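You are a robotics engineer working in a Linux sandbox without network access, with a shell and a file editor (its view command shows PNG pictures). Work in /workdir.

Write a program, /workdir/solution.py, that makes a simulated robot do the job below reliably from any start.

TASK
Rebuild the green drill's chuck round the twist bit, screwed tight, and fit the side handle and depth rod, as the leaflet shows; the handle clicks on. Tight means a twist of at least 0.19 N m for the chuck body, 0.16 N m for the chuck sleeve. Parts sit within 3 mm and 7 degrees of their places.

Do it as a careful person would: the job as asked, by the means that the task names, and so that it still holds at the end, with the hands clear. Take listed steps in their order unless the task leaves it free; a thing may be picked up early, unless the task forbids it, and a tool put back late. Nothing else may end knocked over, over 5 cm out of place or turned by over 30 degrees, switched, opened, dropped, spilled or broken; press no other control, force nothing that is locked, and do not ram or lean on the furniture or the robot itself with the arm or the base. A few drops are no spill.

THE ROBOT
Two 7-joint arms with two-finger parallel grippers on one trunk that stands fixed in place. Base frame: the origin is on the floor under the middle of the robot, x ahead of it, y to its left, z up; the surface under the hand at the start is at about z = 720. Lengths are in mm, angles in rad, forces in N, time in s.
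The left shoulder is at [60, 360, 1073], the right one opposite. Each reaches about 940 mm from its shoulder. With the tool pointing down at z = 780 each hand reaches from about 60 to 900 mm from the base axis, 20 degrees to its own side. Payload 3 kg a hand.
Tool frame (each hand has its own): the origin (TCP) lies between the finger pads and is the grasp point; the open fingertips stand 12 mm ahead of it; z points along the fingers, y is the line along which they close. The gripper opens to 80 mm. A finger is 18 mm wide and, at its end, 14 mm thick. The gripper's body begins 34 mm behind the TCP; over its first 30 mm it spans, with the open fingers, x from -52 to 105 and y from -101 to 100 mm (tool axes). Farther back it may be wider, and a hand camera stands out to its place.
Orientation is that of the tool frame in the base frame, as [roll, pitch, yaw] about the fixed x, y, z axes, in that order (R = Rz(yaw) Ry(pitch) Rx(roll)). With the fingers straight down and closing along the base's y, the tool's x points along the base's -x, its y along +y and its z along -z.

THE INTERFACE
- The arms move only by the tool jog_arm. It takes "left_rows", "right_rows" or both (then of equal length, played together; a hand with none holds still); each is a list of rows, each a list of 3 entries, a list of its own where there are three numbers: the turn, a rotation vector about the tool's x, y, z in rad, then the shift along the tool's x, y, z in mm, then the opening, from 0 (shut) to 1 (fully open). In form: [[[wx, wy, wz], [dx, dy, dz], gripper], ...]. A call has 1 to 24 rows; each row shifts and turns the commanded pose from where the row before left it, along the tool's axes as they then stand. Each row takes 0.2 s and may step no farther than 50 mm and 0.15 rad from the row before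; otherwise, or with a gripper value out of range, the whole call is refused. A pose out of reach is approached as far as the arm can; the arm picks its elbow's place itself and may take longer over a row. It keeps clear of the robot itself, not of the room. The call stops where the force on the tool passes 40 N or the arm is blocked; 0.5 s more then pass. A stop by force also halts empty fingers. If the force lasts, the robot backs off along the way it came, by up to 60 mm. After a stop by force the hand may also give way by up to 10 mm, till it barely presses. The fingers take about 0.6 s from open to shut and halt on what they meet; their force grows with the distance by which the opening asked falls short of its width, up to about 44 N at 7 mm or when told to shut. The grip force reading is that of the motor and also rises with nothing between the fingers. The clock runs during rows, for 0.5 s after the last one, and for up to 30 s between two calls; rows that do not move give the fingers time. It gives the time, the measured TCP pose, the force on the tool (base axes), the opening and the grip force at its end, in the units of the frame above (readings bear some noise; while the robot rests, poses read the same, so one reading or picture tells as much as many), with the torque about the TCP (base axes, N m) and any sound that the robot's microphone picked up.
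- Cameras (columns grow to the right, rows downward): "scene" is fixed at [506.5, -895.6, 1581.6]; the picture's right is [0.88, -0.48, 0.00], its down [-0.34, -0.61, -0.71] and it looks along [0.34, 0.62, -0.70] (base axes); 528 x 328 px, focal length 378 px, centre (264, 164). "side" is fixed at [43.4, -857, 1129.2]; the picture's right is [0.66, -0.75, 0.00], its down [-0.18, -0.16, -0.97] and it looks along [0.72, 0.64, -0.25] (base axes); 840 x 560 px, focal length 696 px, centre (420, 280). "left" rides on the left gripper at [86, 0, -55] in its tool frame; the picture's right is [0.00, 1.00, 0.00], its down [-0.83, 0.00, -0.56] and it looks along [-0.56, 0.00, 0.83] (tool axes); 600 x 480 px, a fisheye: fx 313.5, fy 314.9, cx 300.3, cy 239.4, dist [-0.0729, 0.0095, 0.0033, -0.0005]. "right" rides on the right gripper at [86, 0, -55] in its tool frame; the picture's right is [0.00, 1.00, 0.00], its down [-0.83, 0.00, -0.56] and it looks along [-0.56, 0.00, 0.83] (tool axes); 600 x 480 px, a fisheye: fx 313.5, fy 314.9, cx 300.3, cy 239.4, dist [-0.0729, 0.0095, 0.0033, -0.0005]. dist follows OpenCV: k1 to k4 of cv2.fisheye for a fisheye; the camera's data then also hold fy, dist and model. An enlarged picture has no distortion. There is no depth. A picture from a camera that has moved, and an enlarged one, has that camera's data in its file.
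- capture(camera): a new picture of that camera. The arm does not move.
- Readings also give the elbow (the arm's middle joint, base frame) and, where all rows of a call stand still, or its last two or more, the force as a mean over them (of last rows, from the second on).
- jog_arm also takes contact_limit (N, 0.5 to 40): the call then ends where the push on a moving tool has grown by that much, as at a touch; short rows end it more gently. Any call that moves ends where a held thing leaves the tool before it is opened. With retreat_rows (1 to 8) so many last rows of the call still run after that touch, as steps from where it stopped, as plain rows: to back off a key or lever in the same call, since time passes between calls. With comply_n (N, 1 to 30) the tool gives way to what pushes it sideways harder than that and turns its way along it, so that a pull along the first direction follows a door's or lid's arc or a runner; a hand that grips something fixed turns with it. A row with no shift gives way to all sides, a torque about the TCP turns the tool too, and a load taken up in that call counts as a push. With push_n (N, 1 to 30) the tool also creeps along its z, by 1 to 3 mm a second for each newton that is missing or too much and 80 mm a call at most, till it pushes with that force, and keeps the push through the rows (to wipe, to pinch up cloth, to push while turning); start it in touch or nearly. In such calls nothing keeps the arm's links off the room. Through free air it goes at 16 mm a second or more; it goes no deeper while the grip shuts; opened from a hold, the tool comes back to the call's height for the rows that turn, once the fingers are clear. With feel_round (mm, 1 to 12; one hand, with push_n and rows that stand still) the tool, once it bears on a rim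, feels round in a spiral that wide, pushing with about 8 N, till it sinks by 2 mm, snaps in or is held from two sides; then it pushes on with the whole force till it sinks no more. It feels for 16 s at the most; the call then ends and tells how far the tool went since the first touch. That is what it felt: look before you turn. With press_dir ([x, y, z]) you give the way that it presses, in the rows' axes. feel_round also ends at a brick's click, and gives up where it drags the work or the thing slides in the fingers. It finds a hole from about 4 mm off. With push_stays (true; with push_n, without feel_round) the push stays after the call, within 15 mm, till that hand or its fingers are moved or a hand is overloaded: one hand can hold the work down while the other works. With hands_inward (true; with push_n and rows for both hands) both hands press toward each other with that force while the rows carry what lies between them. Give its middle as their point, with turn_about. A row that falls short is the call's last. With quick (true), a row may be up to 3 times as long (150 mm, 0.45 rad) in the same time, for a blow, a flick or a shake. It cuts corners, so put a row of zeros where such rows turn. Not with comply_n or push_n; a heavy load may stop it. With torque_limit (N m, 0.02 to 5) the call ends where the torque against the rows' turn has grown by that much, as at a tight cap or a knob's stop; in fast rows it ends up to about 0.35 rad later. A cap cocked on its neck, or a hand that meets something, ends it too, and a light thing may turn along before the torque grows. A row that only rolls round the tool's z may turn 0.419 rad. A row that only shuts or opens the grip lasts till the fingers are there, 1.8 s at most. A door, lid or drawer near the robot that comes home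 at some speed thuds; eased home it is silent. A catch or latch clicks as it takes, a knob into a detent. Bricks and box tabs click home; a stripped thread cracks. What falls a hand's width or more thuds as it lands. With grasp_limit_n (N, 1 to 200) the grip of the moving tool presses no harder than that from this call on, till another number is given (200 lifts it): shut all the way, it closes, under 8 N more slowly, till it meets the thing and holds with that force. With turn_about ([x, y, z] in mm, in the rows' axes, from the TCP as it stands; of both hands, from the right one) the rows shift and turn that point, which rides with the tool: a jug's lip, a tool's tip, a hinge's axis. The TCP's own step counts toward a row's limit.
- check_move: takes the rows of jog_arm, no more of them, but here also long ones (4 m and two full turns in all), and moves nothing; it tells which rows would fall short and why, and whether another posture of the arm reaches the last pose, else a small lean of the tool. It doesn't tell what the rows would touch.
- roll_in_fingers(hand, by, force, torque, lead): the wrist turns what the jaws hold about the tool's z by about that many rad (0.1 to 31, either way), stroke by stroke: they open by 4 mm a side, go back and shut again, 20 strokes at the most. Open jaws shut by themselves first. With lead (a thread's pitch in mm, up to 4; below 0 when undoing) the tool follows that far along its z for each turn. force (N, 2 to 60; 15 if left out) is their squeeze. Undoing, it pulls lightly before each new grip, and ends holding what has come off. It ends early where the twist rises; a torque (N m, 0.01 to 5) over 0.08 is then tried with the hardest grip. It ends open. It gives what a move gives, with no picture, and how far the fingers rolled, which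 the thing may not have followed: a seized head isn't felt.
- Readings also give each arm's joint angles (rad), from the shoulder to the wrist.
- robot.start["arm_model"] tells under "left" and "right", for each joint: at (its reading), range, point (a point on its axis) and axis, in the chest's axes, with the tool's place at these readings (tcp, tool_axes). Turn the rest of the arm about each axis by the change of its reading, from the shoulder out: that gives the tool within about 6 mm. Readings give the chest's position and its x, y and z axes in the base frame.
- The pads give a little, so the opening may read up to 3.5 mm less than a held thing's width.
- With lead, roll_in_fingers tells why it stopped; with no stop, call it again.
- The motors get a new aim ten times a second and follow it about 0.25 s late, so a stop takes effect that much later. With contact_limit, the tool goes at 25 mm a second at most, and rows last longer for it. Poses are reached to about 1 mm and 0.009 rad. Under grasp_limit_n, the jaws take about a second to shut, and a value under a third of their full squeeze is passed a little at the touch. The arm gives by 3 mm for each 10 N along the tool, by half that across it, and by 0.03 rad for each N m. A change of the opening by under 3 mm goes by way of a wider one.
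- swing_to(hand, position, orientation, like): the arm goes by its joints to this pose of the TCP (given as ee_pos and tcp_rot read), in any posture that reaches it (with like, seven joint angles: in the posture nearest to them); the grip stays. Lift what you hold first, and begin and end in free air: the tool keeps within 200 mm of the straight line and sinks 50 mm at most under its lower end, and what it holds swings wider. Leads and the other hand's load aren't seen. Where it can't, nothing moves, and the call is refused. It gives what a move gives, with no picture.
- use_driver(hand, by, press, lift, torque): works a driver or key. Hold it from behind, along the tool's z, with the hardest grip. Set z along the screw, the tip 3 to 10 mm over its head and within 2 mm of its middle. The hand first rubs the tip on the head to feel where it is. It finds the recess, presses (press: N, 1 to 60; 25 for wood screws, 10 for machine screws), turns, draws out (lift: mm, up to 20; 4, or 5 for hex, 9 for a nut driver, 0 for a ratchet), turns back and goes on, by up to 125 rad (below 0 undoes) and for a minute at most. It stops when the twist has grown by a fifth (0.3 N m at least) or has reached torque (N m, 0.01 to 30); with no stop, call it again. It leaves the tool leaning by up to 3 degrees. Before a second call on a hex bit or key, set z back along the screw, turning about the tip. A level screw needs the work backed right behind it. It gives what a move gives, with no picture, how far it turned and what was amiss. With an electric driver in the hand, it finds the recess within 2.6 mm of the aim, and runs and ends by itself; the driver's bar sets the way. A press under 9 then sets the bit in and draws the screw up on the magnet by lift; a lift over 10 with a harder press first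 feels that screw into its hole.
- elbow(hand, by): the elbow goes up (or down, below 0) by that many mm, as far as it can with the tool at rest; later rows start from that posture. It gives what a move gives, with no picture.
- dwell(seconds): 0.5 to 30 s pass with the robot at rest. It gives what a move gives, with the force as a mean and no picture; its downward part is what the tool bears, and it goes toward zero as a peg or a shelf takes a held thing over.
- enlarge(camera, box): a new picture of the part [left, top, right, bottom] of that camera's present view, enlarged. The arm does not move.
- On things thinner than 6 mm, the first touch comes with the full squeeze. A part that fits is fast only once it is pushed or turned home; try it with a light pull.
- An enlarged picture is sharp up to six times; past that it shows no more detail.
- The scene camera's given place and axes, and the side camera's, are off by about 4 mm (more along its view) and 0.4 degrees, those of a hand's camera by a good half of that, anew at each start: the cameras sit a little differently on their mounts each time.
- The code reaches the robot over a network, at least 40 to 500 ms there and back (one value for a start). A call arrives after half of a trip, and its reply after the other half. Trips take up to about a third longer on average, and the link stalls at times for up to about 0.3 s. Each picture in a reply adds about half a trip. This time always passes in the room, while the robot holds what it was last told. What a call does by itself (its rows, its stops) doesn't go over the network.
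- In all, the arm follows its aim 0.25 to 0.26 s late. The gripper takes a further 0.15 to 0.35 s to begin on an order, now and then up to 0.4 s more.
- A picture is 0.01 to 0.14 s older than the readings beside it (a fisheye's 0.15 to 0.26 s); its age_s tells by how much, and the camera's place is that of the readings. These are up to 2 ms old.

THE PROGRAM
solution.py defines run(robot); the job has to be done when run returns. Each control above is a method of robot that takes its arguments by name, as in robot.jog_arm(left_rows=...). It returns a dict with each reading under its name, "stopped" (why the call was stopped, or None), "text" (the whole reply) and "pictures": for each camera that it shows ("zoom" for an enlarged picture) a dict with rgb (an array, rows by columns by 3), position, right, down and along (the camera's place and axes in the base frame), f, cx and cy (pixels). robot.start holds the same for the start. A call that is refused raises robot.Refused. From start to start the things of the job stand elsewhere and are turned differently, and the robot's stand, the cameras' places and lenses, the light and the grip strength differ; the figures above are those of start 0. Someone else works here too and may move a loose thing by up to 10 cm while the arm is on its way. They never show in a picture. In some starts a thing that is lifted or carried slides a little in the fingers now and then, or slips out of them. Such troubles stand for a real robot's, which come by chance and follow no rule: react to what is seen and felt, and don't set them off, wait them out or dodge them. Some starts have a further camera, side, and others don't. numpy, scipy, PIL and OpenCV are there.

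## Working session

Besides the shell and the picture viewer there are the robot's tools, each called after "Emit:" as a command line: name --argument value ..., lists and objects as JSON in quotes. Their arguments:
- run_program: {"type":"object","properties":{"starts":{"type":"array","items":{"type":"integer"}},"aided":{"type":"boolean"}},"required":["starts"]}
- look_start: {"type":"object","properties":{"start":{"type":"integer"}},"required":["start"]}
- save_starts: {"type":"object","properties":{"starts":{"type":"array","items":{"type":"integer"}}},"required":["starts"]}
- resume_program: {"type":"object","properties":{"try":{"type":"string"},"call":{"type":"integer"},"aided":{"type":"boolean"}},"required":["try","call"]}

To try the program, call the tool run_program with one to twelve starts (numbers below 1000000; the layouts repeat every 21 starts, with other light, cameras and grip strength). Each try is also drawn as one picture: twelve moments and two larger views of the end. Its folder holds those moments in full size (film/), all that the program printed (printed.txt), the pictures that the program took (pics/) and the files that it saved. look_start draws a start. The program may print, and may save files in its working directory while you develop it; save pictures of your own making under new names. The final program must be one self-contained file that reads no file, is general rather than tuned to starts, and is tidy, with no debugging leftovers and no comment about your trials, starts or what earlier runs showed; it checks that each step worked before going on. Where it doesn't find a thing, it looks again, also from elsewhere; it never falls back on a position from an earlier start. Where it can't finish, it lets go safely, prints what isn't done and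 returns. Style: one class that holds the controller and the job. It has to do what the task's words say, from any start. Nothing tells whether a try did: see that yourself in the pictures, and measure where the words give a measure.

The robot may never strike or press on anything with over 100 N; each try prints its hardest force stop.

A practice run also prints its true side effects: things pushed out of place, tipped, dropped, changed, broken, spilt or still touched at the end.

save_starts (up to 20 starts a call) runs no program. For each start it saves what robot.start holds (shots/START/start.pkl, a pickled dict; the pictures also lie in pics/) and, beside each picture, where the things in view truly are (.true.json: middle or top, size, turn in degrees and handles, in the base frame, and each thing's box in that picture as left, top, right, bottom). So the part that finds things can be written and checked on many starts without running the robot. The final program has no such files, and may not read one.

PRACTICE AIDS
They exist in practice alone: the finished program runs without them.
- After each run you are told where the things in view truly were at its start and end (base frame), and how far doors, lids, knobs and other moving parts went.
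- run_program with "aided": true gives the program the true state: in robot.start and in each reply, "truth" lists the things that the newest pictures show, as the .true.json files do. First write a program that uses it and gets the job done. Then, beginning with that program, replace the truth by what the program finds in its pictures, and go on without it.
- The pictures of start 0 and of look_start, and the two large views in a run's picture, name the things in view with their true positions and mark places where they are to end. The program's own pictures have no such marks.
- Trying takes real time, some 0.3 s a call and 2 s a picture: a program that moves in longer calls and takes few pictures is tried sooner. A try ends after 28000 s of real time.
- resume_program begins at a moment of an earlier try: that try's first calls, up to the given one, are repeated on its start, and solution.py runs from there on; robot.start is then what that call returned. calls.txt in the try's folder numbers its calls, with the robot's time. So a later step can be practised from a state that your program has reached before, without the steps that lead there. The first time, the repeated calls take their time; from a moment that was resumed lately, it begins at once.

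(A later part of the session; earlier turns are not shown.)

```bash
cd /workdir; head -c 24000 b.py
```

```text
# ---------------------------------------------------------------- the robot at work

MOUNT = pose((85.5, 0, -55), [[0, -0.8268, -0.5624], [1, 0, 0], [0, -0.5624, 0.8268]])
HAND_SKIN = skin([block(*box) for box in hand_boxes(10)], 14)
OTHER = {'right': 'left', 'left': 'right'}
HOME = {hand: tool_at((480, -380 * side, 1030)) for hand, side in SIDE.items()}
LOOKOUTS = [('right', tool_at((540, -330, 1060))), ('left', tool_at((540, 220, 1060))),
            ('right', tool_at((830, -290, 1020), 95 * DEG)), ('right', tool_at((580, -100, 1040))),
            ('left', tool_at((760, 190, 1020), -70 * DEG)), ('right', tool_at((660, -480, 1000))),
            ('left', tool_at((600, 330, 1000)))]
DETOURS = [(0, 0, 45), (0, 0, 130), (0, 0, 240), (-60, 0, 0), (-150, 0, 0), (-70, 0, 70), (-150, 0, 130), (-150, 0, 270)]


class Job:
    """Drives both arms through the job. A step that goes wrong raises RuntimeError and is tried again."""

    def __init__(self, robot):
        self.robot = robot
        self.state = dict(robot.start)
        self.at_rest = False
        self.opening = dict.fromkeys(SIDE, 80.0)
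        self.mount = dict.fromkeys(SIDE, MOUNT)
        self.parts = new_parts()
        self.handle, self.body, *self.jaws, self.bit, self.sleeve, self.rod = self.parts
        self.held = self.drill = self.rack = None
        self.heard = ''
        self.bulk, self.fixtures = [], np.zeros((1, 3))
        self.troubles, self.chance = [], np.random.default_rng(0)

    # ------------------------------------------------------------ moving

    def call(self, control, **arguments):
        """Calls a control and keeps its readings; notices when the held part is lost."""
        reply = getattr(self.robot, control)(**arguments)
        self.state.update(reply)
        self.heard += reply.get('heard') or ''
        self.at_rest = control in ('dwell', 'capture', 'enlarge')
        held = self.held
        if held and ('left the tool' in (reply.get('stopped') or '') or self.width(held.hand) < 2.5):
            self.lose(held.part, self.tool(held.hand) @ held.hold, 'slipped out of the fingers')
        return reply

    def lose(self, part, P, how):
        """Notes that a part is no longer at the pose P, and ends the step."""
        part.last_seen, part.pose, part.depth = apply(P, part.form.middle), None, 0
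        self.held = None
        raise RuntimeError(f'the {part.name} {how}')

    def tool(self, hand):
        return pose(self.state[hand + '_ee_pos'], Rot.from_euler('xyz', self.state[hand + '_tcp_rot']).as_matrix())

    def width(self, hand):
        return self.state[hand + '_width']

    def jog(self, hand, steps, **options):
        """Moves by steps in the tool's own frame. Returns why it stopped, if a stop was asked for."""
        rows = [[Rot.from_matrix(D[:3, :3]).as_rotvec().tolist(), D[:3, 3].tolist(), self.opening[hand] / 80]
                for D in steps]
        for i in range(0, len(rows), 24):
            stopped = self.call('jog_arm', **{hand + '_rows': rows[i:i + 24]}, **options)['stopped']
            if stopped and not options:
                raise RuntimeError(f'the {hand} hand met something')
            if stopped:
                return stopped
        return None

    def play(self, hand, poses, **options):
        return self.jog(hand, [inv(A) @ B for A, B in zip([self.tool(hand), *poses], poses)], **options)

    def go(self, hand, goal, step=10.0, **options):
        return self.play(hand, line(hand, self.tool(hand), goal, step, 0.06), **options)

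    def lift(self, hand, by):
        self.go(hand, self.within_reach(hand, raised(self.tool(hand), by)), 8)

    def settle(self, hand, goal, within=0.6):
        """Goes to a near pose, and corrects what the joints' friction leaves over."""
        for _ in range(4):
            T = self.tool(hand)
            far, askew = gap(T, goal)
            if np.linalg.norm((T - goal)[:2, 3]) < within and far < 2 and askew < 0.5 * DEG:
                break
            self.go(hand, shifted(goal, 0.4 * (T - goal)[:3, 3]) if far < 2.5 else goal)

    def grip(self, hand, width, squeeze=200):
        self.opening[hand] = min(width, 80.0)
        self.jog(hand, [pose()], grasp_limit_n=squeeze)
        return self.width(hand)

    def press(self, hand, force, **options):
        self.jog(hand, [pose()] * 4, push_n=force, press_dir=(-self.tool(hand)[2, :3]).tolist(), **options)

    def obstacles(self, but=None):
        """Points on all things but one part. What that part lies on is drawn lower, as the fingers may reach it."""
        standing = [part for part in self.parts if part.pose is not None and part is not but]
        X = np.vstack([self.fixtures, *[apply(part.pose, part.skin) for part in standing]])
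        if but and but.pose is not None:
            X[abs(X[:, 2] + 1 - apply(but.pose, but.skin)[:, 2].min()) < 1.5, 2] -= LEAST_ROOM
        return X

    def arm_points(self, hand):
        """Points on a hand, on its load and round its forearm."""
        T = self.tool(hand)
        forearm = np.linspace(apply(T, (0, 0, -207)), self.state[hand + '_elbow'], 20)
        load = [apply(T @ self.held.hold, self.held.part.skin)] if self.held and self.held.hand == hand else []
        return np.vstack([apply(T, HAND_SKIN), *load, *[forearm + by for by in 55 * np.vstack([np.eye(3), -np.eye(3)])]])

    def whim(self):
        """A random cost that grows with the troubles of this step, so that a fresh try goes another way."""
        return min(len(self.troubles), 3) * self.chance.random()

    def ground(self, X):
        """How far over the table a thing would lie at the points X: more on the two boards, nan past the edge."""
        height = np.where(apply(inv(self.drill), X)[..., 1] > TABLE_EDGE, 0, np.nan)
        for P, board in ((self.drill, PLATE), (self.rack, RACK_BULK)):
            at = apply(inv(P), X)[..., :2]
            height[((at > board[0, :2]) & (at < board[-1, :2])).all(-1)] = np.ptp(board[:, 2])
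        return height

    def off_lane(self, P, part):
        """The shift that brings a part at the pose P over the open strip of the table."""
        return (LANE - apply(inv(self.drill) @ P, part.form.middle)[1]) * self.drill[:3, 1]

    def shoulder(self, hand):
        return np.array(self.robot.start['arm_model'][hand]['point'][0])

    def postures(self, hand, poses):
        return postures(self.robot.start['arm_model'][hand], self.state['chest position'], hand, poses)

    def reachable(self, hand, poses):
        """The tool poses, each leaned away from the shoulder if the arm would not reach it otherwise."""
        out = (np.array(poses)[:, :3, 3] - self.shoulder(hand)) * (1, 1, 0)
        axes = np.cross(out, UP) / np.linalg.norm(out, axis=1, keepdims=True)
        leaned = np.array([[turned(T, T[:3, 3], a * DEG * axis) for a in (0, 3, 6, 10, 15)] for T, axis in zip(poses, axes)])
        good = self.postures(hand, np.vstack(leaned))[0].reshape(len(poses), -1) > 0.1
        return list(leaned[np.arange(len(poses)), good.argmax(1)])

    def within_reach(self, hand, T):
        return self.reachable(hand, [T])[0]

    def clearance(self, hand, poses, width, points, laden=True):
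        """The room round the arm and its load at each tool pose (-1: out of reach), and the joints' spare."""
        spare, joints = self.postures(hand, poses)
        rooms, boxes, tree = np.full(len(poses), -1.0), hand_boxes(width), cKDTree(points[::3])
        for i in np.flatnonzero(spare >= 0):
            arm = np.vstack([np.linspace(joints[i, 4], end, 6) for end in (apply(poses[i], (0, 0, -207)), joints[i, 3])])
            rooms[i] = min(room(poses[i], boxes, points), max(0, tree.query(arm, distance_upper_bound=90)[0].min() - 62))
            if laden and self.held and self.held.hand == hand:
                rooms[i] = min(rooms[i], room(poses[i] @ self.held.hold, self.held.part.boxes, points))
        return rooms, spare

    def travel(self, hand, goal, alone=True):
        """Goes to a pose by a route that keeps clear of everything; the other hand makes way first.

        A part is carried over the open table rather than over other things."""
        if alone:
            self.park(OTHER[hand])
        ends, points = [self.tool(hand), goal], np.vstack([self.obstacles(), self.arm_points(OTHER[hand])])
        held = self.held if self.held and self.held.hand == hand else None
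        width = self.width(hand) if held else self.opening[hand]
        nodes = [shifted(T, by) for T in ends for by in (*DETOURS, -50 * T[:3, 2])]
        if held:
            nodes += [shifted(T, self.off_lane(T @ held.hold, held.part) + by * UP) for T in ends for by in (0, 45)]
        nodes = ends + self.reachable(hand, nodes)
        rooms = self.clearance(hand, nodes, width, points)[0]
        nodes = ends + [T for T, free in zip(nodes[2:], rooms[2:]) if free >= LEAST_ROOM]

        def length(A, B):
            d = split(hand, B) - split(hand, A)
            plain = 50 + max(np.linalg.norm(d[:3]), 300 * np.linalg.norm(d[3:]))
            if not held:
                return plain
            aside = np.linspace(*[self.off_lane(T @ held.hold, held.part) for T in (A, B)], 9)
            return plain * (1 + 2 * np.clip(np.linalg.norm(aside, axis=1) / 40 - 1, 0, 1).mean())

        def cost(A, B):
            poses = line(hand, A, B, 14, 0.1)
            free = self.clearance(hand, poses, width, points)[0]
            wanted = [min(20, *(r + 0.15 * gap(T, end)[0] for r, end in zip(rooms, ends))) for T in poses]
            if free.min() < min(1, rooms[0]):
                return np.inf
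            return 30 * np.maximum(wanted - free - 1, 0).sum()

        route = cheapest_route(nodes, length, cost)
        if route is None:
            raise RuntimeError(f'the {hand} hand has no free way')
        self.play(hand, [T for A, B in zip([ends[0], *route], route) for T in line(hand, A, B, 47, 0.14, eased=True)])
        far, askew = gap(self.tool(hand), goal)
        if far > 10 or askew > 4 * DEG:
            raise RuntimeError(f'the {hand} hand fell short of its aim')

    def park(self, hand):
        """Takes a hand home and lets its elbow come back to the middle."""
        if gap(self.tool(hand), HOME[hand])[0] > 15:
            self.travel(hand, HOME[hand], alone=False)
            if abs(self.state[hand + '_joint angles'][2]) > 0.3:
                self.call('swing_to', hand=hand, position=HOME[hand][:3, 3].tolist(), orientation=[np.pi, 0, np.pi],
                          like=[0, -0.2, 0, 2.4, 0, 0.9, 0])

    # ------------------------------------------------------------ seeing

    def picture(self, hand, control, **arguments):
        if not self.at_rest:
            self.call('dwell', seconds=0.5)
        T = self.tool(hand)
        picture = self.call(control, camera=hand, **arguments)['pictures']['zoom' if arguments else hand]
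        return view_of(picture, T @ self.mount[hand], [apply(T, s) for s in finger_solids(self.width(hand))])

    def zoom(self, hand, X, margin=6.0):
        """Enlarged views of the points X: one, or one of each end if they spread far."""
        lens = view_of(self.robot.start['pictures'][hand], self.tool(hand) @ self.mount[hand])
        uv = project(lens, X)
        along = uv[:, np.ptp(uv, axis=0).argmax()]
        along = along - along.min()
        groups = [uv] if along.max() < 220 else [uv[along < 0.42 * along.max()], uv[along > 0.58 * along.max()]]
        views = []
        for uv in groups:
            half = np.ptp(uv, axis=0).max() / 2 + margin * lens.f[0] / np.linalg.norm(X.mean(0) - lens.camera[:3, 3])
            half = np.clip(half, 45, 200)
            middle = np.clip((uv.min(0) + uv.max(0)) / 2, half, np.array(lens.log.shape[1::-1]) - half)
            views.append(self.picture(hand, 'enlarge', box=[int(v) for v in (*(middle - half), *(middle + half))]))
        return views

    def calibrate(self, hand):
        """Finds how the hand's camera sits on its mount from the edges of the fingers."""
        for width in (56, 48, 64):
            fingers = [finger_edges(self.grip(hand, width), side) for side in (-1, 1)]
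            T, form = self.tool(hand), shape(marks=fingers)
            views = [view for E in fingers for view in self.zoom(hand, apply(T, E[:, :3]))]
            for view in views:
                view.hiders = []
            guess = search(views, form, [T], 0.7, *(views[0].camera[:3, :3] * (5, 5, 10)).T)
            seen, share = fit(views, form, guess, [4] * 3 + [0.003] * 3, T, (1.5, 1, 0.6, 0.4, 0.3, 0.2, 0.2))
            if share > 0.55:
                self.mount[hand] = inv(seen) @ views[0].camera
                return
            self.go(hand, shifted(T, (-20, 0, 0)))
        raise RuntimeError(f"the {hand} hand's camera does not show its fingers")

    def measure(self, hand, form, P, span, yaws=(0,), height=0.3):
        """The pose of a thing that stands within span of the pose P, and how well it is borne out."""
        X = apply(P, skin(form.solids, 5) if form.solids else form.points)
        views = self.zoom(hand, X[X[:, 2] > P[2, 3] + form.floor], span + 2)
        P = search_level(views, form, P, max(0.45, span / 11), span, yaws)
        return fit(views, form, P, (3, 3, height, 0, 0, 0.1 if len(yaws) > 1 else 0))

    def side_views(self, X, landmark, P):
        """The free hand's views of the held points X, along the line on which the fingers close.

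        They are set right by a landmark at the pose P."""
        hand, T = OTHER[self.held.hand], self.tool(self.held.hand)
        aims = list(product(SIDE[hand] * np.arange(-30, 166, 15) * DEG, (150, 210)))
        poses = [tool_at(apply(upright(X.mean(0), yaw), (-back, 0, 90)), yaw, 25 * DEG) for yaw, back in aims]
        rooms, spare = self.clearance(hand, poses, 80, np.vstack([self.obstacles(), self.arm_points(self.held.hand)]))
        merit = [abs(upright(yaw=yaw)[:3, 0] @ T[:3, 1]) - back / 600 + 0.1 * self.whim() for yaw, back in aims]
        self.opening[hand] = 80.0
        self.travel(hand, poses[np.argmax(merit + 5 * ((rooms > 20) & (spare > 0.05)))], alone=False)
        views = self.zoom(hand, apply(P, landmark.points))
        seen = search(views, landmark, [P], 0.6, 4 * views[0].camera[:3, 0], 4 * UP)
        seen, share = fit(views, landmark, seen, (3, 0.03, 3, 0, 0, 0), upright(P[:3, 3], yaw_of(views[0].camera)))
        views = self.zoom(hand, X, 20)
        for view in views:
            view.camera = shifted(view.camera, (P - seen)[:3, 3] * (share > 0.5))
            view.hiders += [apply(T, s) for s in finger_solids(self.width(self.held.hand))]
        return views

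    def check_hold(self, *landmark):
        """Measures how the held part sits in the fingers; with a landmark, from the side as well."""
        held = self.held
        T = self.tool(held.hand)
        X = apply(T @ held.hold, held.part.skin)
        views = (self.side_views(X, *landmark) if landmark else []) + self.zoom(held.hand, X, 9)
        held.hold = refit_hold(views, held.part, T, held.hold)

    def sightings(self, view, part, rests):
        """The poses in which a wide view may show a part, the likeliest first and no two at one place."""
        bulk = self.bulk + [apply(p.pose, s) for p in self.parts if p.pose is not None for s in p.form.solids]
        bulk += [apply(self.drill, lathe((7, -203), at=at)) for at in PLATE_SCREWS]
        bulk += [apply(self.rack, lathe((6.5, 0), at=at[:2])) for at in HOLES + RACK_SCREWS]
        starts = [P for rest in rests for P in yawed(part.form, rest, headings(part, rest))]
        found = patches(view, part.form, starts, bulk, self.ground(CHART))
        places = np.array([apply(P, part.form.middle)[:2] for _, P in found]).reshape(-1, 2)
        merit = np.array([score for score, _ in found])
        if part.last_seen is not None:
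            merit -= np.minimum(np.linalg.norm(places - part.last_seen[:2], axis=1), 250) / 700
        while np.isfinite(merit).any():
            best = merit.argmax()
            yield found[best][1]
            merit[np.linalg.norm(places - places[best], axis=1) < 10 + 0.3 * part.form.size] = -np.inf

    def spot(self, hand, part, view):
        """Looks for a part that stands upright in a wide view, which the hand has just taken."""
        for P in islice(self.sightings(view, part, part.rests[:1]), 3):
            P, share = self.measure(hand, part.form, P, 13, [0] if part.round else range(-8, 9, 2))
            if share > 0.6:
                part.pose = P
                return

    def near_views(self, X, margin):
        """Enlarged views of the points X from near, and from two sides if there is room."""
        place, points, options = X.mean(0), self.obstacles(), []
        tree = cKDTree(points[np.linalg.norm(points - place, axis=1) > 22])
        for hand in SIDE:
            aims = list(product(SIDE[hand] * np.arange(-90, 181, 30) * DEG, (0, 60), (65, 130, 220)))
            poses = self.reachable(hand, [tool_at(apply(upright(place, yaw), (-back, 0, up)), yaw) for yaw, back, up in aims])
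            for (yaw, back, up), T, free, spare in zip(aims, poses, *self.clearance(hand, poses, 80, points)):
                sight = np.linspace(apply(T @ MOUNT, (0, 0, 0)), place, 30)
                if free > 10 and spare > 0.05 and tree.query(sight)[0].min() > 7:
                    cost = up + back + 30 * abs(yaw) + 0.2 * abs(place[1] + 360 * SIDE[hand]) + 10 / spare
                    options.append(Record(hand=hand, pose=T, yaw=yaw, cost=cost))
        views = []
        for _ in range(min(2, len(options))):
            best = min(options, key=lambda option: option.cost)
            self.opening[best.hand] = 80.0
            self.travel(best.hand, best.pose)
            views += self.zoom(best.hand, X, margin)
            for option in options:
                option.cost += 300 * max(0, 1.2 - abs(wrap(option.yaw - best.yaw))) + 100 * (option.hand != best.hand)
        return views

    def inspect(self, part, P):
        """Looks from near whether a part lies about at the pose P."""
        views = self.near_views(apply(P, part.skin), 20)
        for propped in (False, True)[:1 + part.long]:
            if views and part.pose is None:
                part.pose = recognise(views, part, P, propped)

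    def look_into(self, part, nest):
        """Looks whether a part has dropped into its hole in the rack or onto its seat, and how deep."""
        form, high = sunk(part.form, nest.hidden), min(nest.depth, 24)
        X = apply(nest.pose, part.skin[part.skin[:, 2] > form.floor])
        views = self.near_views(np.vstack([X, X + high * UP]), 8)
        play = 1.0 if nest.hidden else 4.0
        turns = product([0], (0, -9, -18, -27), range(-18, 19, 6)) if part is self.handle else [(0, 0, 0)]
        starts = [nest.pose @ pose(high / 2 * UP, DEG * np.array(turn)) for turn in turns]
        if views:
            P = search(views, form, starts, play / 2, *np.diag((play, play, high / 2 + 1)))
            reaches = np.geomspace(1.2 * play, 0.4, 6)
            P, share = fit(views, form, P, (play, play, 2, 0.03 * play, 0.03 * play, 0.1 * (not part.round)), reaches=reaches)
            if share > 0.55:
                part.pose, part.depth = P, max(1.0, nest.depth - (P - nest.pose)[2, 3])
        if part.pose is None and part.form is JAW and nest is part.seat:
            self.inspect(part, raised(self.body.pose, BODY_TOP))

    def look_over(self, part, hand, T, tried):
        """Looks over the table from a lookout, then closely at the likeliest places not yet tried."""
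        if self.clearance(hand, [T], 0, self.obstacles())[0][0] < 15:
            return
        self.opening[hand] = 0.0
        self.travel(hand, T)
        for P in islice(self.sightings(self.picture(hand, 'capture'), part, part.rests), 2):
            place = apply(P, part.form.middle)
            if part.pose is None and all(np.linalg.norm(place - other) > 12 for other in tried):
                tried.append(place)
                self.inspect(part, P)

    def locate(self, part):
        """Looks for a part in one place after another, the nearest to where it was last seen first."""
        lookouts, tried, near, far = LOOKOUTS[2:] + LOOKOUTS[:2], [], [], []
        if part.last_seen is not None:
            x, y, _ = part.last_seen
            lookouts = [('right' if y < 0 else 'left', tool_at((np.clip(x - 100, 500, 620), y, 930))), *LOOKOUTS]
            for nest in filter(None, (part.hole, part.seat)):
                off = np.linalg.norm((apply(nest.pose, part.form.middle) - part.last_seen)[:2])
                (near if off < 30 else far).append(partial(self.look_into, part, nest))
        for look in near + [partial(self.look_over, part, *lookout, tried) for lookout in lookouts] + far:
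            look()
            if part.pose is not None:
                return
        raise RuntimeError(f'the {part.name} is nowhere to be seen')

    def find_fixtures(self, views):
        """Finds the drill by its green, the rack by the rod's red stop, and the leaflet behind them."""
        near = strongest(views, TABLE + 50, (-1, 1, 0), 25)
        drill = search_level(views, DRILL, upright((*near[:2], TABLE + NOSE_HEIGHT)), 5, 90, range(0, 360, 5))
        drill, drill_share = fit(views, DRILL, drill, (5, 5, 0, 0, 0, 0.1), reaches=(5, 4, 3, 2))
        near = strongest(views[1:], TABLE + RACK_HEIGHT + 7, (1, -1, 0), 4)
        starts = [upright(near - 7 * UP, a * DEG) @ pose((-60, -25, 0)) for a in range(0, 360, 3)]
        rack = search(views[1:], RACK, starts, 2.5, (7, 0, 0), (0, 7, 0))
        rack, rack_share = fit(views[1:], RACK, rack, (3, 3, 0, 0, 0, 0.05), reaches=(3, 2, 2))
        if drill_share < 0.62 or rack_share < 0.65:
            return False
        scene = self.robot.start['pictures']['scene']
        scene = [view_of(scene, pose(scene['position'], np.transpose([scene[k] for k in ('right', 'down', 'along')])))]
        starts = [drill @ upright((200, 170, -NOSE_HEIGHT), a * DEG) for a in range(-24, 25, 4)]
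        leaflet = search(scene, LEAFLET, starts, 9, 350 * drill[:3, 0], 110 * drill[:3, 1])
        leaflet = fit(scene, LEAFLET, leaflet, (10, 10, 3, 0, 0, 0.1), reaches=(20, 12, 12))[0]
        self.drill, self.rack = drill, rack
        self.bulk = [apply(drill, s) for s in DRILL_BULK] + [apply(rack, BURR), apply(leaflet, LEAFLET_BULK)]
        boards = [apply(drill, PLATE) - 3 * UP, apply(rack, RACK_BULK) - 3 * UP]
        self.fixtures = np.vstack([skin(self.bulk[:-1] + boards, 6), skin(self.bulk[-1:], 12) - 12 * leaflet[:3, 1]])
        return True

    def look_closely(self, hand, name, form, P, height):
        """The exact pose of a fixture, from that height over it."""
        self.opening[hand] = 80.0
        for yaw in (0, 60, -45):
            self.travel(hand, self.within_reach(hand, tool_at(P[:3, 3] + height * UP, SIDE[hand] * yaw * DEG)))
            seen, share = self.measure(hand, form, P, 6, (0, -1, 1), height=0.5)
            if share > 0.55:
                return seen
        raise RuntimeError(f'the {name} is not to be seen from near')

    def survey(self):
        """Finds everything on the table."""
        for hand in SIDE:
            self.calibrate(hand)
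        for aside in ((0, 0, 0), (40, 70, -10), (-30, -70, 0)):
            views = []
            for hand, T in LOOKOUTS[:2]:
                self.opening[hand] = 0.0
                self.play(hand, line(hand, self.tool(hand), shifted(T, aside), 47, 0.14, eased=True))
                views.append(self.picture(hand, 'capture'))
            if self.find_fixtures(views):
                break
        else:
            raise RuntimeError('the drill and the rack are not to be seen')
        racked = list(zip([*self.jaws, self.bit, self.rod], HOLES))
        for part, hole in racked:
            part.pose, part.depth = self.rack @ pose(hole), -hole[2]
        for ((hand, _), view), part in product(zip(LOOKOUTS, views), self.parts)
```

```bash
cd /workdir; tail -c +23900 b.py
```

```text
pose(hole), -hole[2]
        for ((hand, _), view), part in product(zip(LOOKOUTS, views), self.parts):
            if part.pose is None:
                self.spot(hand, part, view)
        for part in self.parts:
            if part.pose is None:
                self.locate(part)
        self.rack = self.look_closely('left', 'rack', RACK, self.rack, 115)
        for part, hole in racked:
            part.pose = self.rack @ pose(hole)
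            part.hole = Record(pose=part.pose, hidden=part.depth, depth=part.depth)
        self.drill = self.look_closely('right', "drill's spindle", NOSE, self.drill, 50)

    # ------------------------------------------------------------ taking and carrying

    def ways(self, part, places, margin, rises, choice):
        """The grips out of choice that are within reach and have room on a part at each of the places."""
        points, found = self.obstacles(part), []
        for hand, grip in product(SIDE, choice):
            options = [(i, P @ spin) for (i, P), spin in product(enumerate(places), part.spins[:1 if grip.rough else None])]
            options = [(i, P) for i, P in options if (P @ grip.pose)[2, 2] < 0.1
                       and abs((P @ grip.pose)[2, 1]) < (0.1 if part.round else 0.35)]
            if options:
                poses = [raised(P @ grip.pose, by) for _, P in options for by in rises]
                checked = self.clearance(hand, poses, grip.width + margin, points, laden=False)
                rooms, spare = np.reshape(checked, (2, len(options), -1)).min(2)
                for (i, P), T, free, slack in zip(options, poses[::len(rises)], rooms, spare):
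                    if free >= LEAST_ROOM and slack > 0.02:
                        cost = 3 / free + 0.05 / slack + 0.05 * abs(wrist_yaw(hand, T)) + T[2, 2] + 1
                        cost += 0.3 * self.whim() + grip.rough * grip.width / 50
                        found.append(Record(hand=hand, grip=grip, key=(hand, id(grip)), index=i, place=P, cost=cost))
        return found

    def best_end(self, part, way, places, margin, rises):
        """The best of the places to which the hand and the grip of a way can bring a part, or None."""
        ends = [end for end in self.ways(part, places, margin, rises, [way.grip]) if end.hand == way.hand]
        return min(ends, key=lambda end: end.cost, default=None)

    def free_places(self, part, rests):
        """Poses in which a part can be set down in front of the drill, where both hands reach it."""
        tree = cKDTree(self.obstacles(part)[:, :2])
        spots = apply(self.drill, list(product(range(-300, 150, 25), (-130, -155, -180), [0]))) * (1, 1, 0)
        merit = np.minimum(tree.query(spots[:, :2])[0], 0.5 * part.form.size + 90)
        spot = spots[np.argmax(merit - 0.2 * abs(spots[:, 1]) - 0.3 * abs(apply(inv(self.drill), spots)[:, 1] - LANE))]
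        places = [shifted(P, spot) for rest in rests for P in yawed(part.form, rest, headings(part, rest, 30 / part.notch))]
        return [P for P in places if tree.query(apply(P, part.skin)[:, :2])[0].min() > 12
                and apply(inv(self.drill) @ P, part.skin)[:, 1].min() > TABLE_EDGE + 15]

    def plan(self, part, goal):
        """The next grip on a part, if there is one, and where it leads: to the goal, or to the table on the way there."""
        rises = (0, *self.rises(part))
        picks = self.ways(part, [part.pose], 22, rises, part.grips)
        ends = self.ways(part, [goal], 10, (6, 18), [grip for grip in part.grips if grip.final])
        as_it_lies = resting(part.form, part.pose[2, :3])
        rests = [rest for rest in part.stands if rest[2, 2] > min(0.9, part.pose[2, 2] + 0.5)]
        rests += [as_it_lies] * int(part.pose[2, 2] < 0.9)
        stops = None
        for leg in range(4 if picks else 0):
            best = {way.key: way for way in sorted(ends, key=lambda way: -way.cost)}
            pairs = [(pick, best[pick.key]) for pick in picks if pick.key in best]
            if pairs:
                return *min(pairs, key=lambda pair: pair[0].cost + pair[1].cost), leg == 0
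            stops = stops or self.ways(part, self.free_places(part, rests), 22, (0, 45), part.grips)
            onward = {}
            for way in stops:
                if way.key in best:
                    onward[way.index] = min(onward.get(way.index, np.inf), way.cost + best[way.key].cost)
            ends = [Record(**{**vars(way), 'cost': way.cost + onward[way.index]}) for way in stops if way.index in onward]
        places = self.free_places(part, [as_it_lies])
        for pick in sorted(self.ways(part, [part.pose], 14, rises, rough_grips(part)), key=lambda way: way.cost):
            end = self.best_end(part, pick, places, 14, (2, 45))
            if end:
                return pick, end, False
        return None

    def way_out(self, part):
        """The level shift that brings a part, without meeting anything, to a more open place within easier reach."""
        points, X = self.obstacles(part), apply(part.pose, part.skin)[::3, :2]
        tree, least, found = cKDTree(points[:, :2]), min(2, distance(part.pose, part.boxes, points)) - 1.5, {}
        for yaw in np.arange(0, 360, 10) * DEG:
            for length in range(0, 201, 10):
                shift = length * upright(yaw=yaw)[:3, 0]
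                P = shifted(part.pose, shift)
                if distance(P, part.boxes, points) < least:
                    break
                free = min(tree.query(X + shift[:2])[0].min(), 70)
                far = min(np.linalg.norm(X.mean(0) + (shift - self.shoulder(hand))[:2]) for hand in SIDE)
                found[free - max(far, 760) - 0.3 * np.linalg.norm(self.off_lane(P, part)) - 0.05 * length] = shift
        return found[max(found)]

    def fingertip_on(self, part, shift):
        """The hand and the tool's pose with which one fingertip has most room to draw a part by the shift."""
        X, points, found = apply(part.pose, part.skin), self.obstacles(part), {}
        top = X[X[:, 2] > X[:, 2].max() - 1].mean(0)
        poses = [tips_at(top, yaw, lean) @ pose((0, side, 0))
                 for yaw, lean, side in product(range(0, 360, 15), (-45, -22, 0, 22), (-47, 47))]
        for hand in SIDE:
            path = [shifted(T, share * shift) for T in poses for share in (0, 0.25, 0.5, 1)]
            rooms, spare = np.reshape(self.clearance(hand, path, 80, points), (2, len(poses), -1)).min(2)
            found.update({3 / free + 0.05 / slack + T[2, 2]: (hand, T)
                          for T, free, slack in zip(poses, rooms, spare) if free > LEAST_ROOM and slack > 0.02})
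        if part.depth or not shift.any() or not found:
            raise RuntimeError(f'the {part.name} cannot be reached where it lies')
        return found[min(found)]

    def drag(self, part):
        """Draws a part that cannot be gripped into the open, with one fingertip pressed on its top."""
        shift = self.way_out(part)
        hand, T = self.fingertip_on(part, shift)
        self.opening[hand] = 80.0
        self.travel(hand, raised(T, 20))
        self.go(hand, raised(T, -7), 1.5, contact_limit=2)
        touched = abs(self.tool(hand) - T)[2, 3] < 4
        if touched:
            self.go(hand, shifted(self.tool(hand), shift), 6, push_n=4, press_dir=(-T[2, :3]).tolist())
        self.lift(hand, 25)
        self.lose(part, shifted(part.pose, shift * touched), 'had to be drawn into the open')

    @staticmethod
    def rises(part):
        """How far over its grip a hand halts before it takes a part, and how far it then lifts the part."""
        return (14, part.depth + 14) if part.depth else (32, 45)

    def take(self, part, way, end, last_leg):
        """Grips a part; a loose one is measured once more first."""
        hand, grip, rise = way.hand, way.grip, self.rises(part)[0]
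        self.opening[hand] = min(grip.width + (14 if grip.rough else 22), 80.0)
        self.travel(hand, raised(way.place @ grip.pose, rise))
        part.pose = way.place
        if not part.depth:
            yaws = (0, -3, 3, -6, 6)[:len(headings(part, part.pose))]
            part.pose, share = self.measure(hand, part.form, way.place, 7, yaws)
            if share < 0.45:
                self.lose(part, way.place, 'is not where it was')
        T = part.pose @ grip.pose
        self.settle(hand, raised(T, rise))
        if lowest(T, hand_boxes(grip.width)[:2]) < TABLE + self.ground(apply(T, (0, 0, 12))) + 1:
            self.go(hand, raised(T, 4), 5, contact_limit=5)
            self.go(hand, raised(T, -2), 0.8, contact_limit=2)
        else:
            self.go(hand, T, 5, contact_limit=5)
        least = 3 if grip.rough else max(3, grip.width - 4.5)
        if gap(self.tool(hand), T)[0] > 3 or not least < self.grip(hand, 0) < grip.width + 2:
            self.lose(part, part.pose, 'does not come between the fingers')
        hold = pose((inv(self.tool(hand)) @ T)[:3, 3] * (1, 0, 1)) @ inv(grip.pose)
        self.held = Record(hand=hand, part=part, grip=grip, hold=hold, place=end.place, last_leg=last_leg)
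        self.heard, part.pose, part.depth = '', None, 0

    def hover(self, rise, *landmark):
        """Carries the held part to that height over its place; checks over the open table how it sits in the fingers."""
        held = self.held
        P = raised(held.place, rise)
        if not held.last_leg:
            stop = P @ inv(held.hold)
        else:
            stop = P @ inv(held.hold) if landmark else self.tool(held.hand)
            aside = self.off_lane(stop @ held.hold, held.part)
            stop = shifted(stop, aside * (np.linalg.norm(aside) > 55))
            rooms = self.clearance(held.hand, [raised(stop, by) for by in (0, 45, 130)], held.grip.width, self.obstacles())[0]
            stop = raised(stop, (0, 45, 130)[np.argmax(rooms > 6)]) if rooms.max() > 6 else P @ inv(held.hold)
        if gap(stop, self.tool(held.hand))[0] > 1:
            self.travel(held.hand, self.within_reach(held.hand, stop))
        if not held.grip.rough:
            self.check_hold(*landmark)
        if held.last_leg:
            self.travel(held.hand, self.within_reach(held.hand, P @ inv(held.hold)))
        return held.hand, held.place @ inv(held.hold)

    def let_go(self, margin, rise):
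        """Opens the fingers and takes the hand up; the part stays at its place."""
        held, self.held = self.held, None
        held.part.pose = held.place
        self.grip(held.hand, held.grip.width + margin)
        self.lift(held.hand, rise)

    def set_down(self):
        """Stands the held part on the table."""
        hand, T = self.hover(45)
        self.go(hand, raised(T, 6), 5, contact_limit=4)
        self.go(hand, raised(T, -4), 0.8, contact_limit=2)
        off = (self.tool(hand) - T)[:3, 3]
        if off[2] > 4.5:
            raise RuntimeError(f'something lies where the {self.held.part.name} was to stand')
        held = self.held
        held.place = shifted(held.place, off * (1, 1, 0))
        self.let_go(14 if held.grip.rough else 22, 32)
        if held.grip.rough:
            self.lose(held.part, held.place, 'had to be moved into the open')

    def fetch(self, part, seat, hidden, rise, *landmark):
        """Brings a part to rise over its seat, in which that much of it will be hidden.

        Returns the hand and the tool's pose at the seat."""
        part.seat, held = Record(pose=seat, hidden=hidden, depth=rise - 14), self.held
        if held and held.last_leg:
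            held.place = (self.best_end(part, held, [seat], 10, (6, 18)) or held).place
        for _ in range(6):
            if not self.held:
                step, lift, plan = 4 if part.depth else 10, self.rises(part)[1], self.plan(part, seat)
                if plan is None:
                    self.drag(part)
                self.take(part, *plan)
                self.go(self.held.hand, raised(self.tool(self.held.hand), lift), step)
            if self.held.last_leg:
                return self.hover(rise, *landmark)
            self.set_down()
        raise RuntimeError(f'the {part.name} does not come into the right grip')

    # ------------------------------------------------------------ joining

    def insert(self, hand, T, depth, wide, short=3.0):
        """Lowers the held part by depth into its seat at the tool pose T, feeling round where it meets a rim."""
        self.settle(hand, raised(T, depth + 4), 0.4)
        self.go(hand, raised(T, -3), 2, contact_limit=3)
        if self.tool(hand)[2, 3] > T[2, 3] + short:
            self.press(hand, 8)
        for _ in range(3):
            before = self.tool(hand)[2, 3]
            if before < T[2, 3] + short:
                return
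            self.press(hand, 8, feel_round=wide)
            if self.tool(hand)[2, 3] > before - 3.5:
                break
        if self.tool(hand)[2, 3] > T[2, 3] + short:
            raise RuntimeError(f'the {self.held.part.name} does not go in')

    def stroke(self, first, last):
        """The right wrist's yaws at the ends of a stroke, given in degrees from the line from shoulder to chuck."""
        out = self.drill[:2, 3] - self.shoulder('right')[:2]
        return np.arctan2(out[1], out[0]) + first * DEG, np.arctan2(out[1], out[0]) + last * DEG

    def turn(self, hand, grip, by, step, pitch=0.0, **options):
        """Turns the hand round the axis of the part that it would hold with that grip, following a thread."""
        rows = int(abs(by) / step) + 1
        onward = upright(pitch * by / rows / 2 / np.pi * UP, by / rows)
        return self.jog(hand, [inv(grip.pose) @ onward @ grip.pose] * rows, **options)

    def tighten(self, hand, grip, axis, last, torque):
        """Turns on in ever smaller steps. Tells whether the twist has come up to torque."""
        self.grip(hand, 0)
        twists = [0.0]
        while len(twists) < 30 and wrist_yaw(hand, self.tool(hand)) > last:
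            turn = np.clip((torque - twists[-1]) / 2.5, 0.015, 0.06)
            self.jog(hand, [inv(grip.pose) @ upright(yaw=-turn) @ grip.pose, pose(), pose()])
            lever = (self.tool(hand)[:3, 3] - axis) / 1000
            twists.append(abs(self.state[hand + '_moment'][2] + np.cross(lever, self.state[hand + '_ft_force'])[2]))
            if min(twists[-2:]) > torque or min(twists[-8:]) > 0.8 * torque:
                return True
            if len(twists) > 6 and max(twists[-3:]) < 0.25 * torque:
                break
        return False

    def screw(self, part, seat, pitch, stroke, step, torque):
        """Screws a part that stands on its thread down to the height seat, stroke by stroke, and tightens it."""
        hand, grip, axis = 'right', part.grips[0], part.pose[:3, 3].copy()
        first, last = stroke
        self.opening[hand] = grip.width + 18
        self.travel(hand, self.within_reach(hand, upright(axis + 30 * UP, first) @ grip.pose))
        self.go(hand, upright(axis, first) @ grip.pose, 5, contact_limit=5)
        for _ in range(int(1.6 * (axis[2] - seat) / pitch * 2 * np.pi / (first - last)) + 4):
            self.settle(hand, upright(axis, first) @ grip.pose, 0.8)
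            self.grip(hand, 0, 26)
            stopped = self.turn(hand, grip, last - first, step, pitch, torque_limit=0.5 * torque)
            axis[2] = max(seat, axis[2] - (first - wrist_yaw(hand, self.tool(hand))) * pitch / 2 / np.pi)
            part.pose = upright(axis)
            if stopped and self.tighten(hand, grip, axis, last - 5 * DEG, torque):
                self.grip(hand, grip.width + 18)
                self.lift(hand, 35)
                part.pose = upright((*axis[:2], seat))
                return
            self.grip(hand, grip.width + 12)
            self.turn(hand, grip, first - wrist_yaw(hand, self.tool(hand)), step)
        raise RuntimeError(f'the {part.name} does not come tight')

    def sits(self, hand, part):
        """Tells whether pictures show a part in its seat, neither higher nor lower, and notes how it is turned."""
        P, form = part.pose, sunk(part.form, part.seat.hidden)
        X = apply(P, part.skin[part.skin[:, 2] > form.floor])
        starts = [P @ upright(2.5 * UP, a * DEG) for a in ([0] if part.round else range(-3, 4))]
        for _ in range(3):
            views = self.zoom(hand, X, 8)
            seen = search(views, form, starts, 0.5, 1.5 * views[0].camera[:3, 0], 4.5 * UP)
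            about = upright(P[:3, 3], yaw_of(views[0].camera))
            seen, share = fit(views, form, seen, (1, 0.03, 3, 0.005, 0.005, 0.02), about)
            if share > 0.45 and abs(seen[2, 3] - P[2, 3]) < 2.5 and (part is not self.bit or flicker(views[-1:], seen, 60) > FLUTED):
                part.pose = upright(P[:3, 3], yaw_of(seen))
                return True
            self.lift(hand, 15)
        return False

    def leave(self, margin, rise):
        """Lets go of the held part and checks that it stays in its seat."""
        hand, part, self.heard = self.held.hand, self.held.part, ''
        self.let_go(margin, rise)
        if not self.sits(hand, part) or 'thud' in self.heard:
            self.lose(part, part.pose, 'does not stay in its place')

    # ------------------------------------------------------------ the steps

    def rake_sleeve(self, rod):
        """If no hand can grip the sleeve, draws it out with the rod set into its hole, and puts the rod back."""
        sleeve = self.sleeve
        if not self.ways(sleeve, [sleeve.pose], 22, (0, 45), sleeve.grips):
            shift = self.way_out(sleeve)
            onward = shift / max(1, np.linalg.norm(shift))
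            hook = pose(raised(sleeve.pose, 29)[:3, 3], 13 * DEG * np.cross(UP, onward)) @ pose((0, 0, -7))
            if self.held or self.plan(rod, hook):
                hand, T = self.fetch(rod, hook, 0, 45)
                self.settle(hand, raised(T, 22), 1)
                if self.go(hand, T, 3, contact_limit=4) and gap(self.tool(hand), T)[0] > 7:
                    raise RuntimeError('the depth rod does not go into the chuck sleeve')
                self.go(hand, shifted(T, shift), 6)
                sleeve.pose = shifted(sleeve.pose, shift - 6 * onward)
                self.lift(hand, 30)
        if self.held:
            hand, T = self.fetch(rod, rod.hole.pose, rod.hole.hidden, 45, RACK, self.rack)
            self.insert(hand, T, 30, 3, short=5)
            self.leave(16, 20)
            rod.depth = rod.hole.depth
        rod.seat = None

    def fit_handle(self, handle):
        hand, T = self.fetch(handle, self.drill @ pose((0, 0, -21.6)), 0, 52)
        self.heard = ''
        self.insert(hand, T, 22, 3, short=10)
        self.press(hand, 15)
        if 'snap' not in self.heard:
            self.press(hand, 30)
        if self.tool(hand)[2, 3] > T[2, 3] + 2.5:
            raise RuntimeError('the side handle does not click on')
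        self.leave(20, 45)

    def set_body(self, body):
        hand, T = self.fetch(body, upright(self.drill[:3, 3] + 9.3 * UP), 0, 23)
        self.insert(hand, T, 8, 3, short=4.4)
        self.leave(18, 30)

    def screw_body(self, body):
        self.screw(body, self.drill[2, 3] + 4.2, 1.27, self.stroke(185, -88), 0.3, 0.3)
        seen, share = self.measure('right', FACE, body.pose, 1.5, range(0, 120, 4), height=0.7)
        if share < 0.6:
            raise RuntimeError('the chuck body does not sit in its place')
        body.pose = seen

    def fit_jaw(self, jaw):
        number = [other is jaw for other in self.jaws].index(True)
        slot = self.body.pose @ upright(yaw=number * 120 * DEG) @ pose((SLOT, 0, BODY_TOP - SLOT_DEPTH))
        hand, T = self.fetch(jaw, slot, SLOT_DEPTH, 42)
        self.insert(hand, raised(T, 3), 12, 2, short=5)
        self.leave(9, 25)

    def fit_bit(self, bit):
        hand, T = self.fetch(bit, raised(self.body.pose, BODY_TOP - SLOT_DEPTH), 33, 46, BODY, self.body.pose)
        self.insert(hand, T, 32, 3, short=5)
        self.press(hand, 10)
        self.leave(16, 20)

    def set_sleeve(self, sleeve):
        hand, T = self.fetch(sleeve, raised(self.body.pose, 16), 0, 104)
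        self.settle(hand, raised(T, 100), 1)
        self.go(hand, raised(T, 40), 5, contact_limit=5)
        self.insert(hand, T, 34, 3, short=4)
        self.leave(18, 30)

    def screw_sleeve(self, sleeve):
        self.screw(sleeve, self.body.pose[2, 3] + 11.5, 1.5, self.stroke(192, 117), 0.14, 0.26)
        if not self.sits('right', sleeve):
            raise RuntimeError('the chuck sleeve does not sit in its place')

    def fit_rod(self, rod):
        hand, T = self.fetch(rod, self.handle.pose @ pose((LUG, 0, RING_TOP - 30)), 29, 45, SLEEVE, self.sleeve.pose)
        self.insert(hand, T, 30, 3, short=5)
        self.press(hand, 10)
        self.leave(16, 20)

    def back_off(self):
        """Takes the hands up until they are clear of everything; an empty one opens first."""
        for hand in SIDE:
            if not self.held and gap(self.tool(hand), HOME[hand])[0] > 15:
                self.grip(hand, self.width(hand) + 10)
            for _ in range(8):
                if self.clearance(hand, [self.tool(hand)], self.width(hand), self.obstacles())[0][0] > LEAST_ROOM + 2:
                    break
                self.go(hand, raised(self.tool(hand), 15), 5, contact_limit=15)

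    def recover(self, part):
        """Finds a lost part. Tells whether it has dropped into its seat and needs no push."""
        self.locate(part)
        far = gap(part.pose, part.seat.pose)[0] if part.seat else np.inf
        if far > 2.5 or part.pose[2, 2] < np.cos(4 * DEG) or part is self.handle:
            return False
        part.pose, part.depth = part.seat.pose, 0
        return True

    def attempt(self, step, *parts):
        """Does a step, with fresh tries after a trouble. Returns what went wrong last, if it stays undone."""
        self.troubles = []
        for _ in range(16):
            try:
                if self.troubles:
                    self.back_off()
                if not any(part.pose is None and not self.held and self.recover(part) for part in parts):
                    step(*parts)
                return None
            except (RuntimeError, ValueError, self.robot.Refused) as error:
                trouble = str(error)
                print(f'Trouble: {trouble}.')
                self.troubles.append(trouble)
                if 'slipped' not in trouble and self.troubles.count(trouble) == 4:
                    break
        return trouble

    def finish(self):
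        """Sets down what is still held, and takes both hands home."""
        if self.held:
            held, part = self.held, self.held.part
            as_held = resting(part.form, (self.tool(held.hand) @ held.hold)[2, :3])
            ends = [self.best_end(part, held, self.free_places(part, rests), 14, (2, 45)) for rests in (part.rests, [as_held])]
            held.place, held.last_leg = (ends[0] or ends[1] or held).place, False
            self.set_down()
        for hand in SIDE:
            self.park(hand)

    def run(self):
        left = [(self.rake_sleeve, self.rod), (self.fit_handle, self.handle), (self.set_body, self.body),
                (self.screw_body, self.body), *[(self.fit_jaw, jaw) for jaw in self.jaws], (self.fit_bit, self.bit),
                (self.set_sleeve, self.sleeve), (self.screw_sleeve, self.sleeve), (self.fit_rod, self.rod)]
        trouble = self.attempt(self.survey)
        while left and not trouble:
            trouble = self.attempt(*left[0])
            left = left if trouble else left[1:]
        self.attempt(self.finish)
        if trouble:
            print(f"Not fitted: {', '.join(dict.fromkeys(part.name for _, part in left))}; {trouble}.")
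        else:
            print('The chuck is rebuilt and tight; the side handle and the depth rod are on.')


def run(robot):
    Job(robot).run()
```

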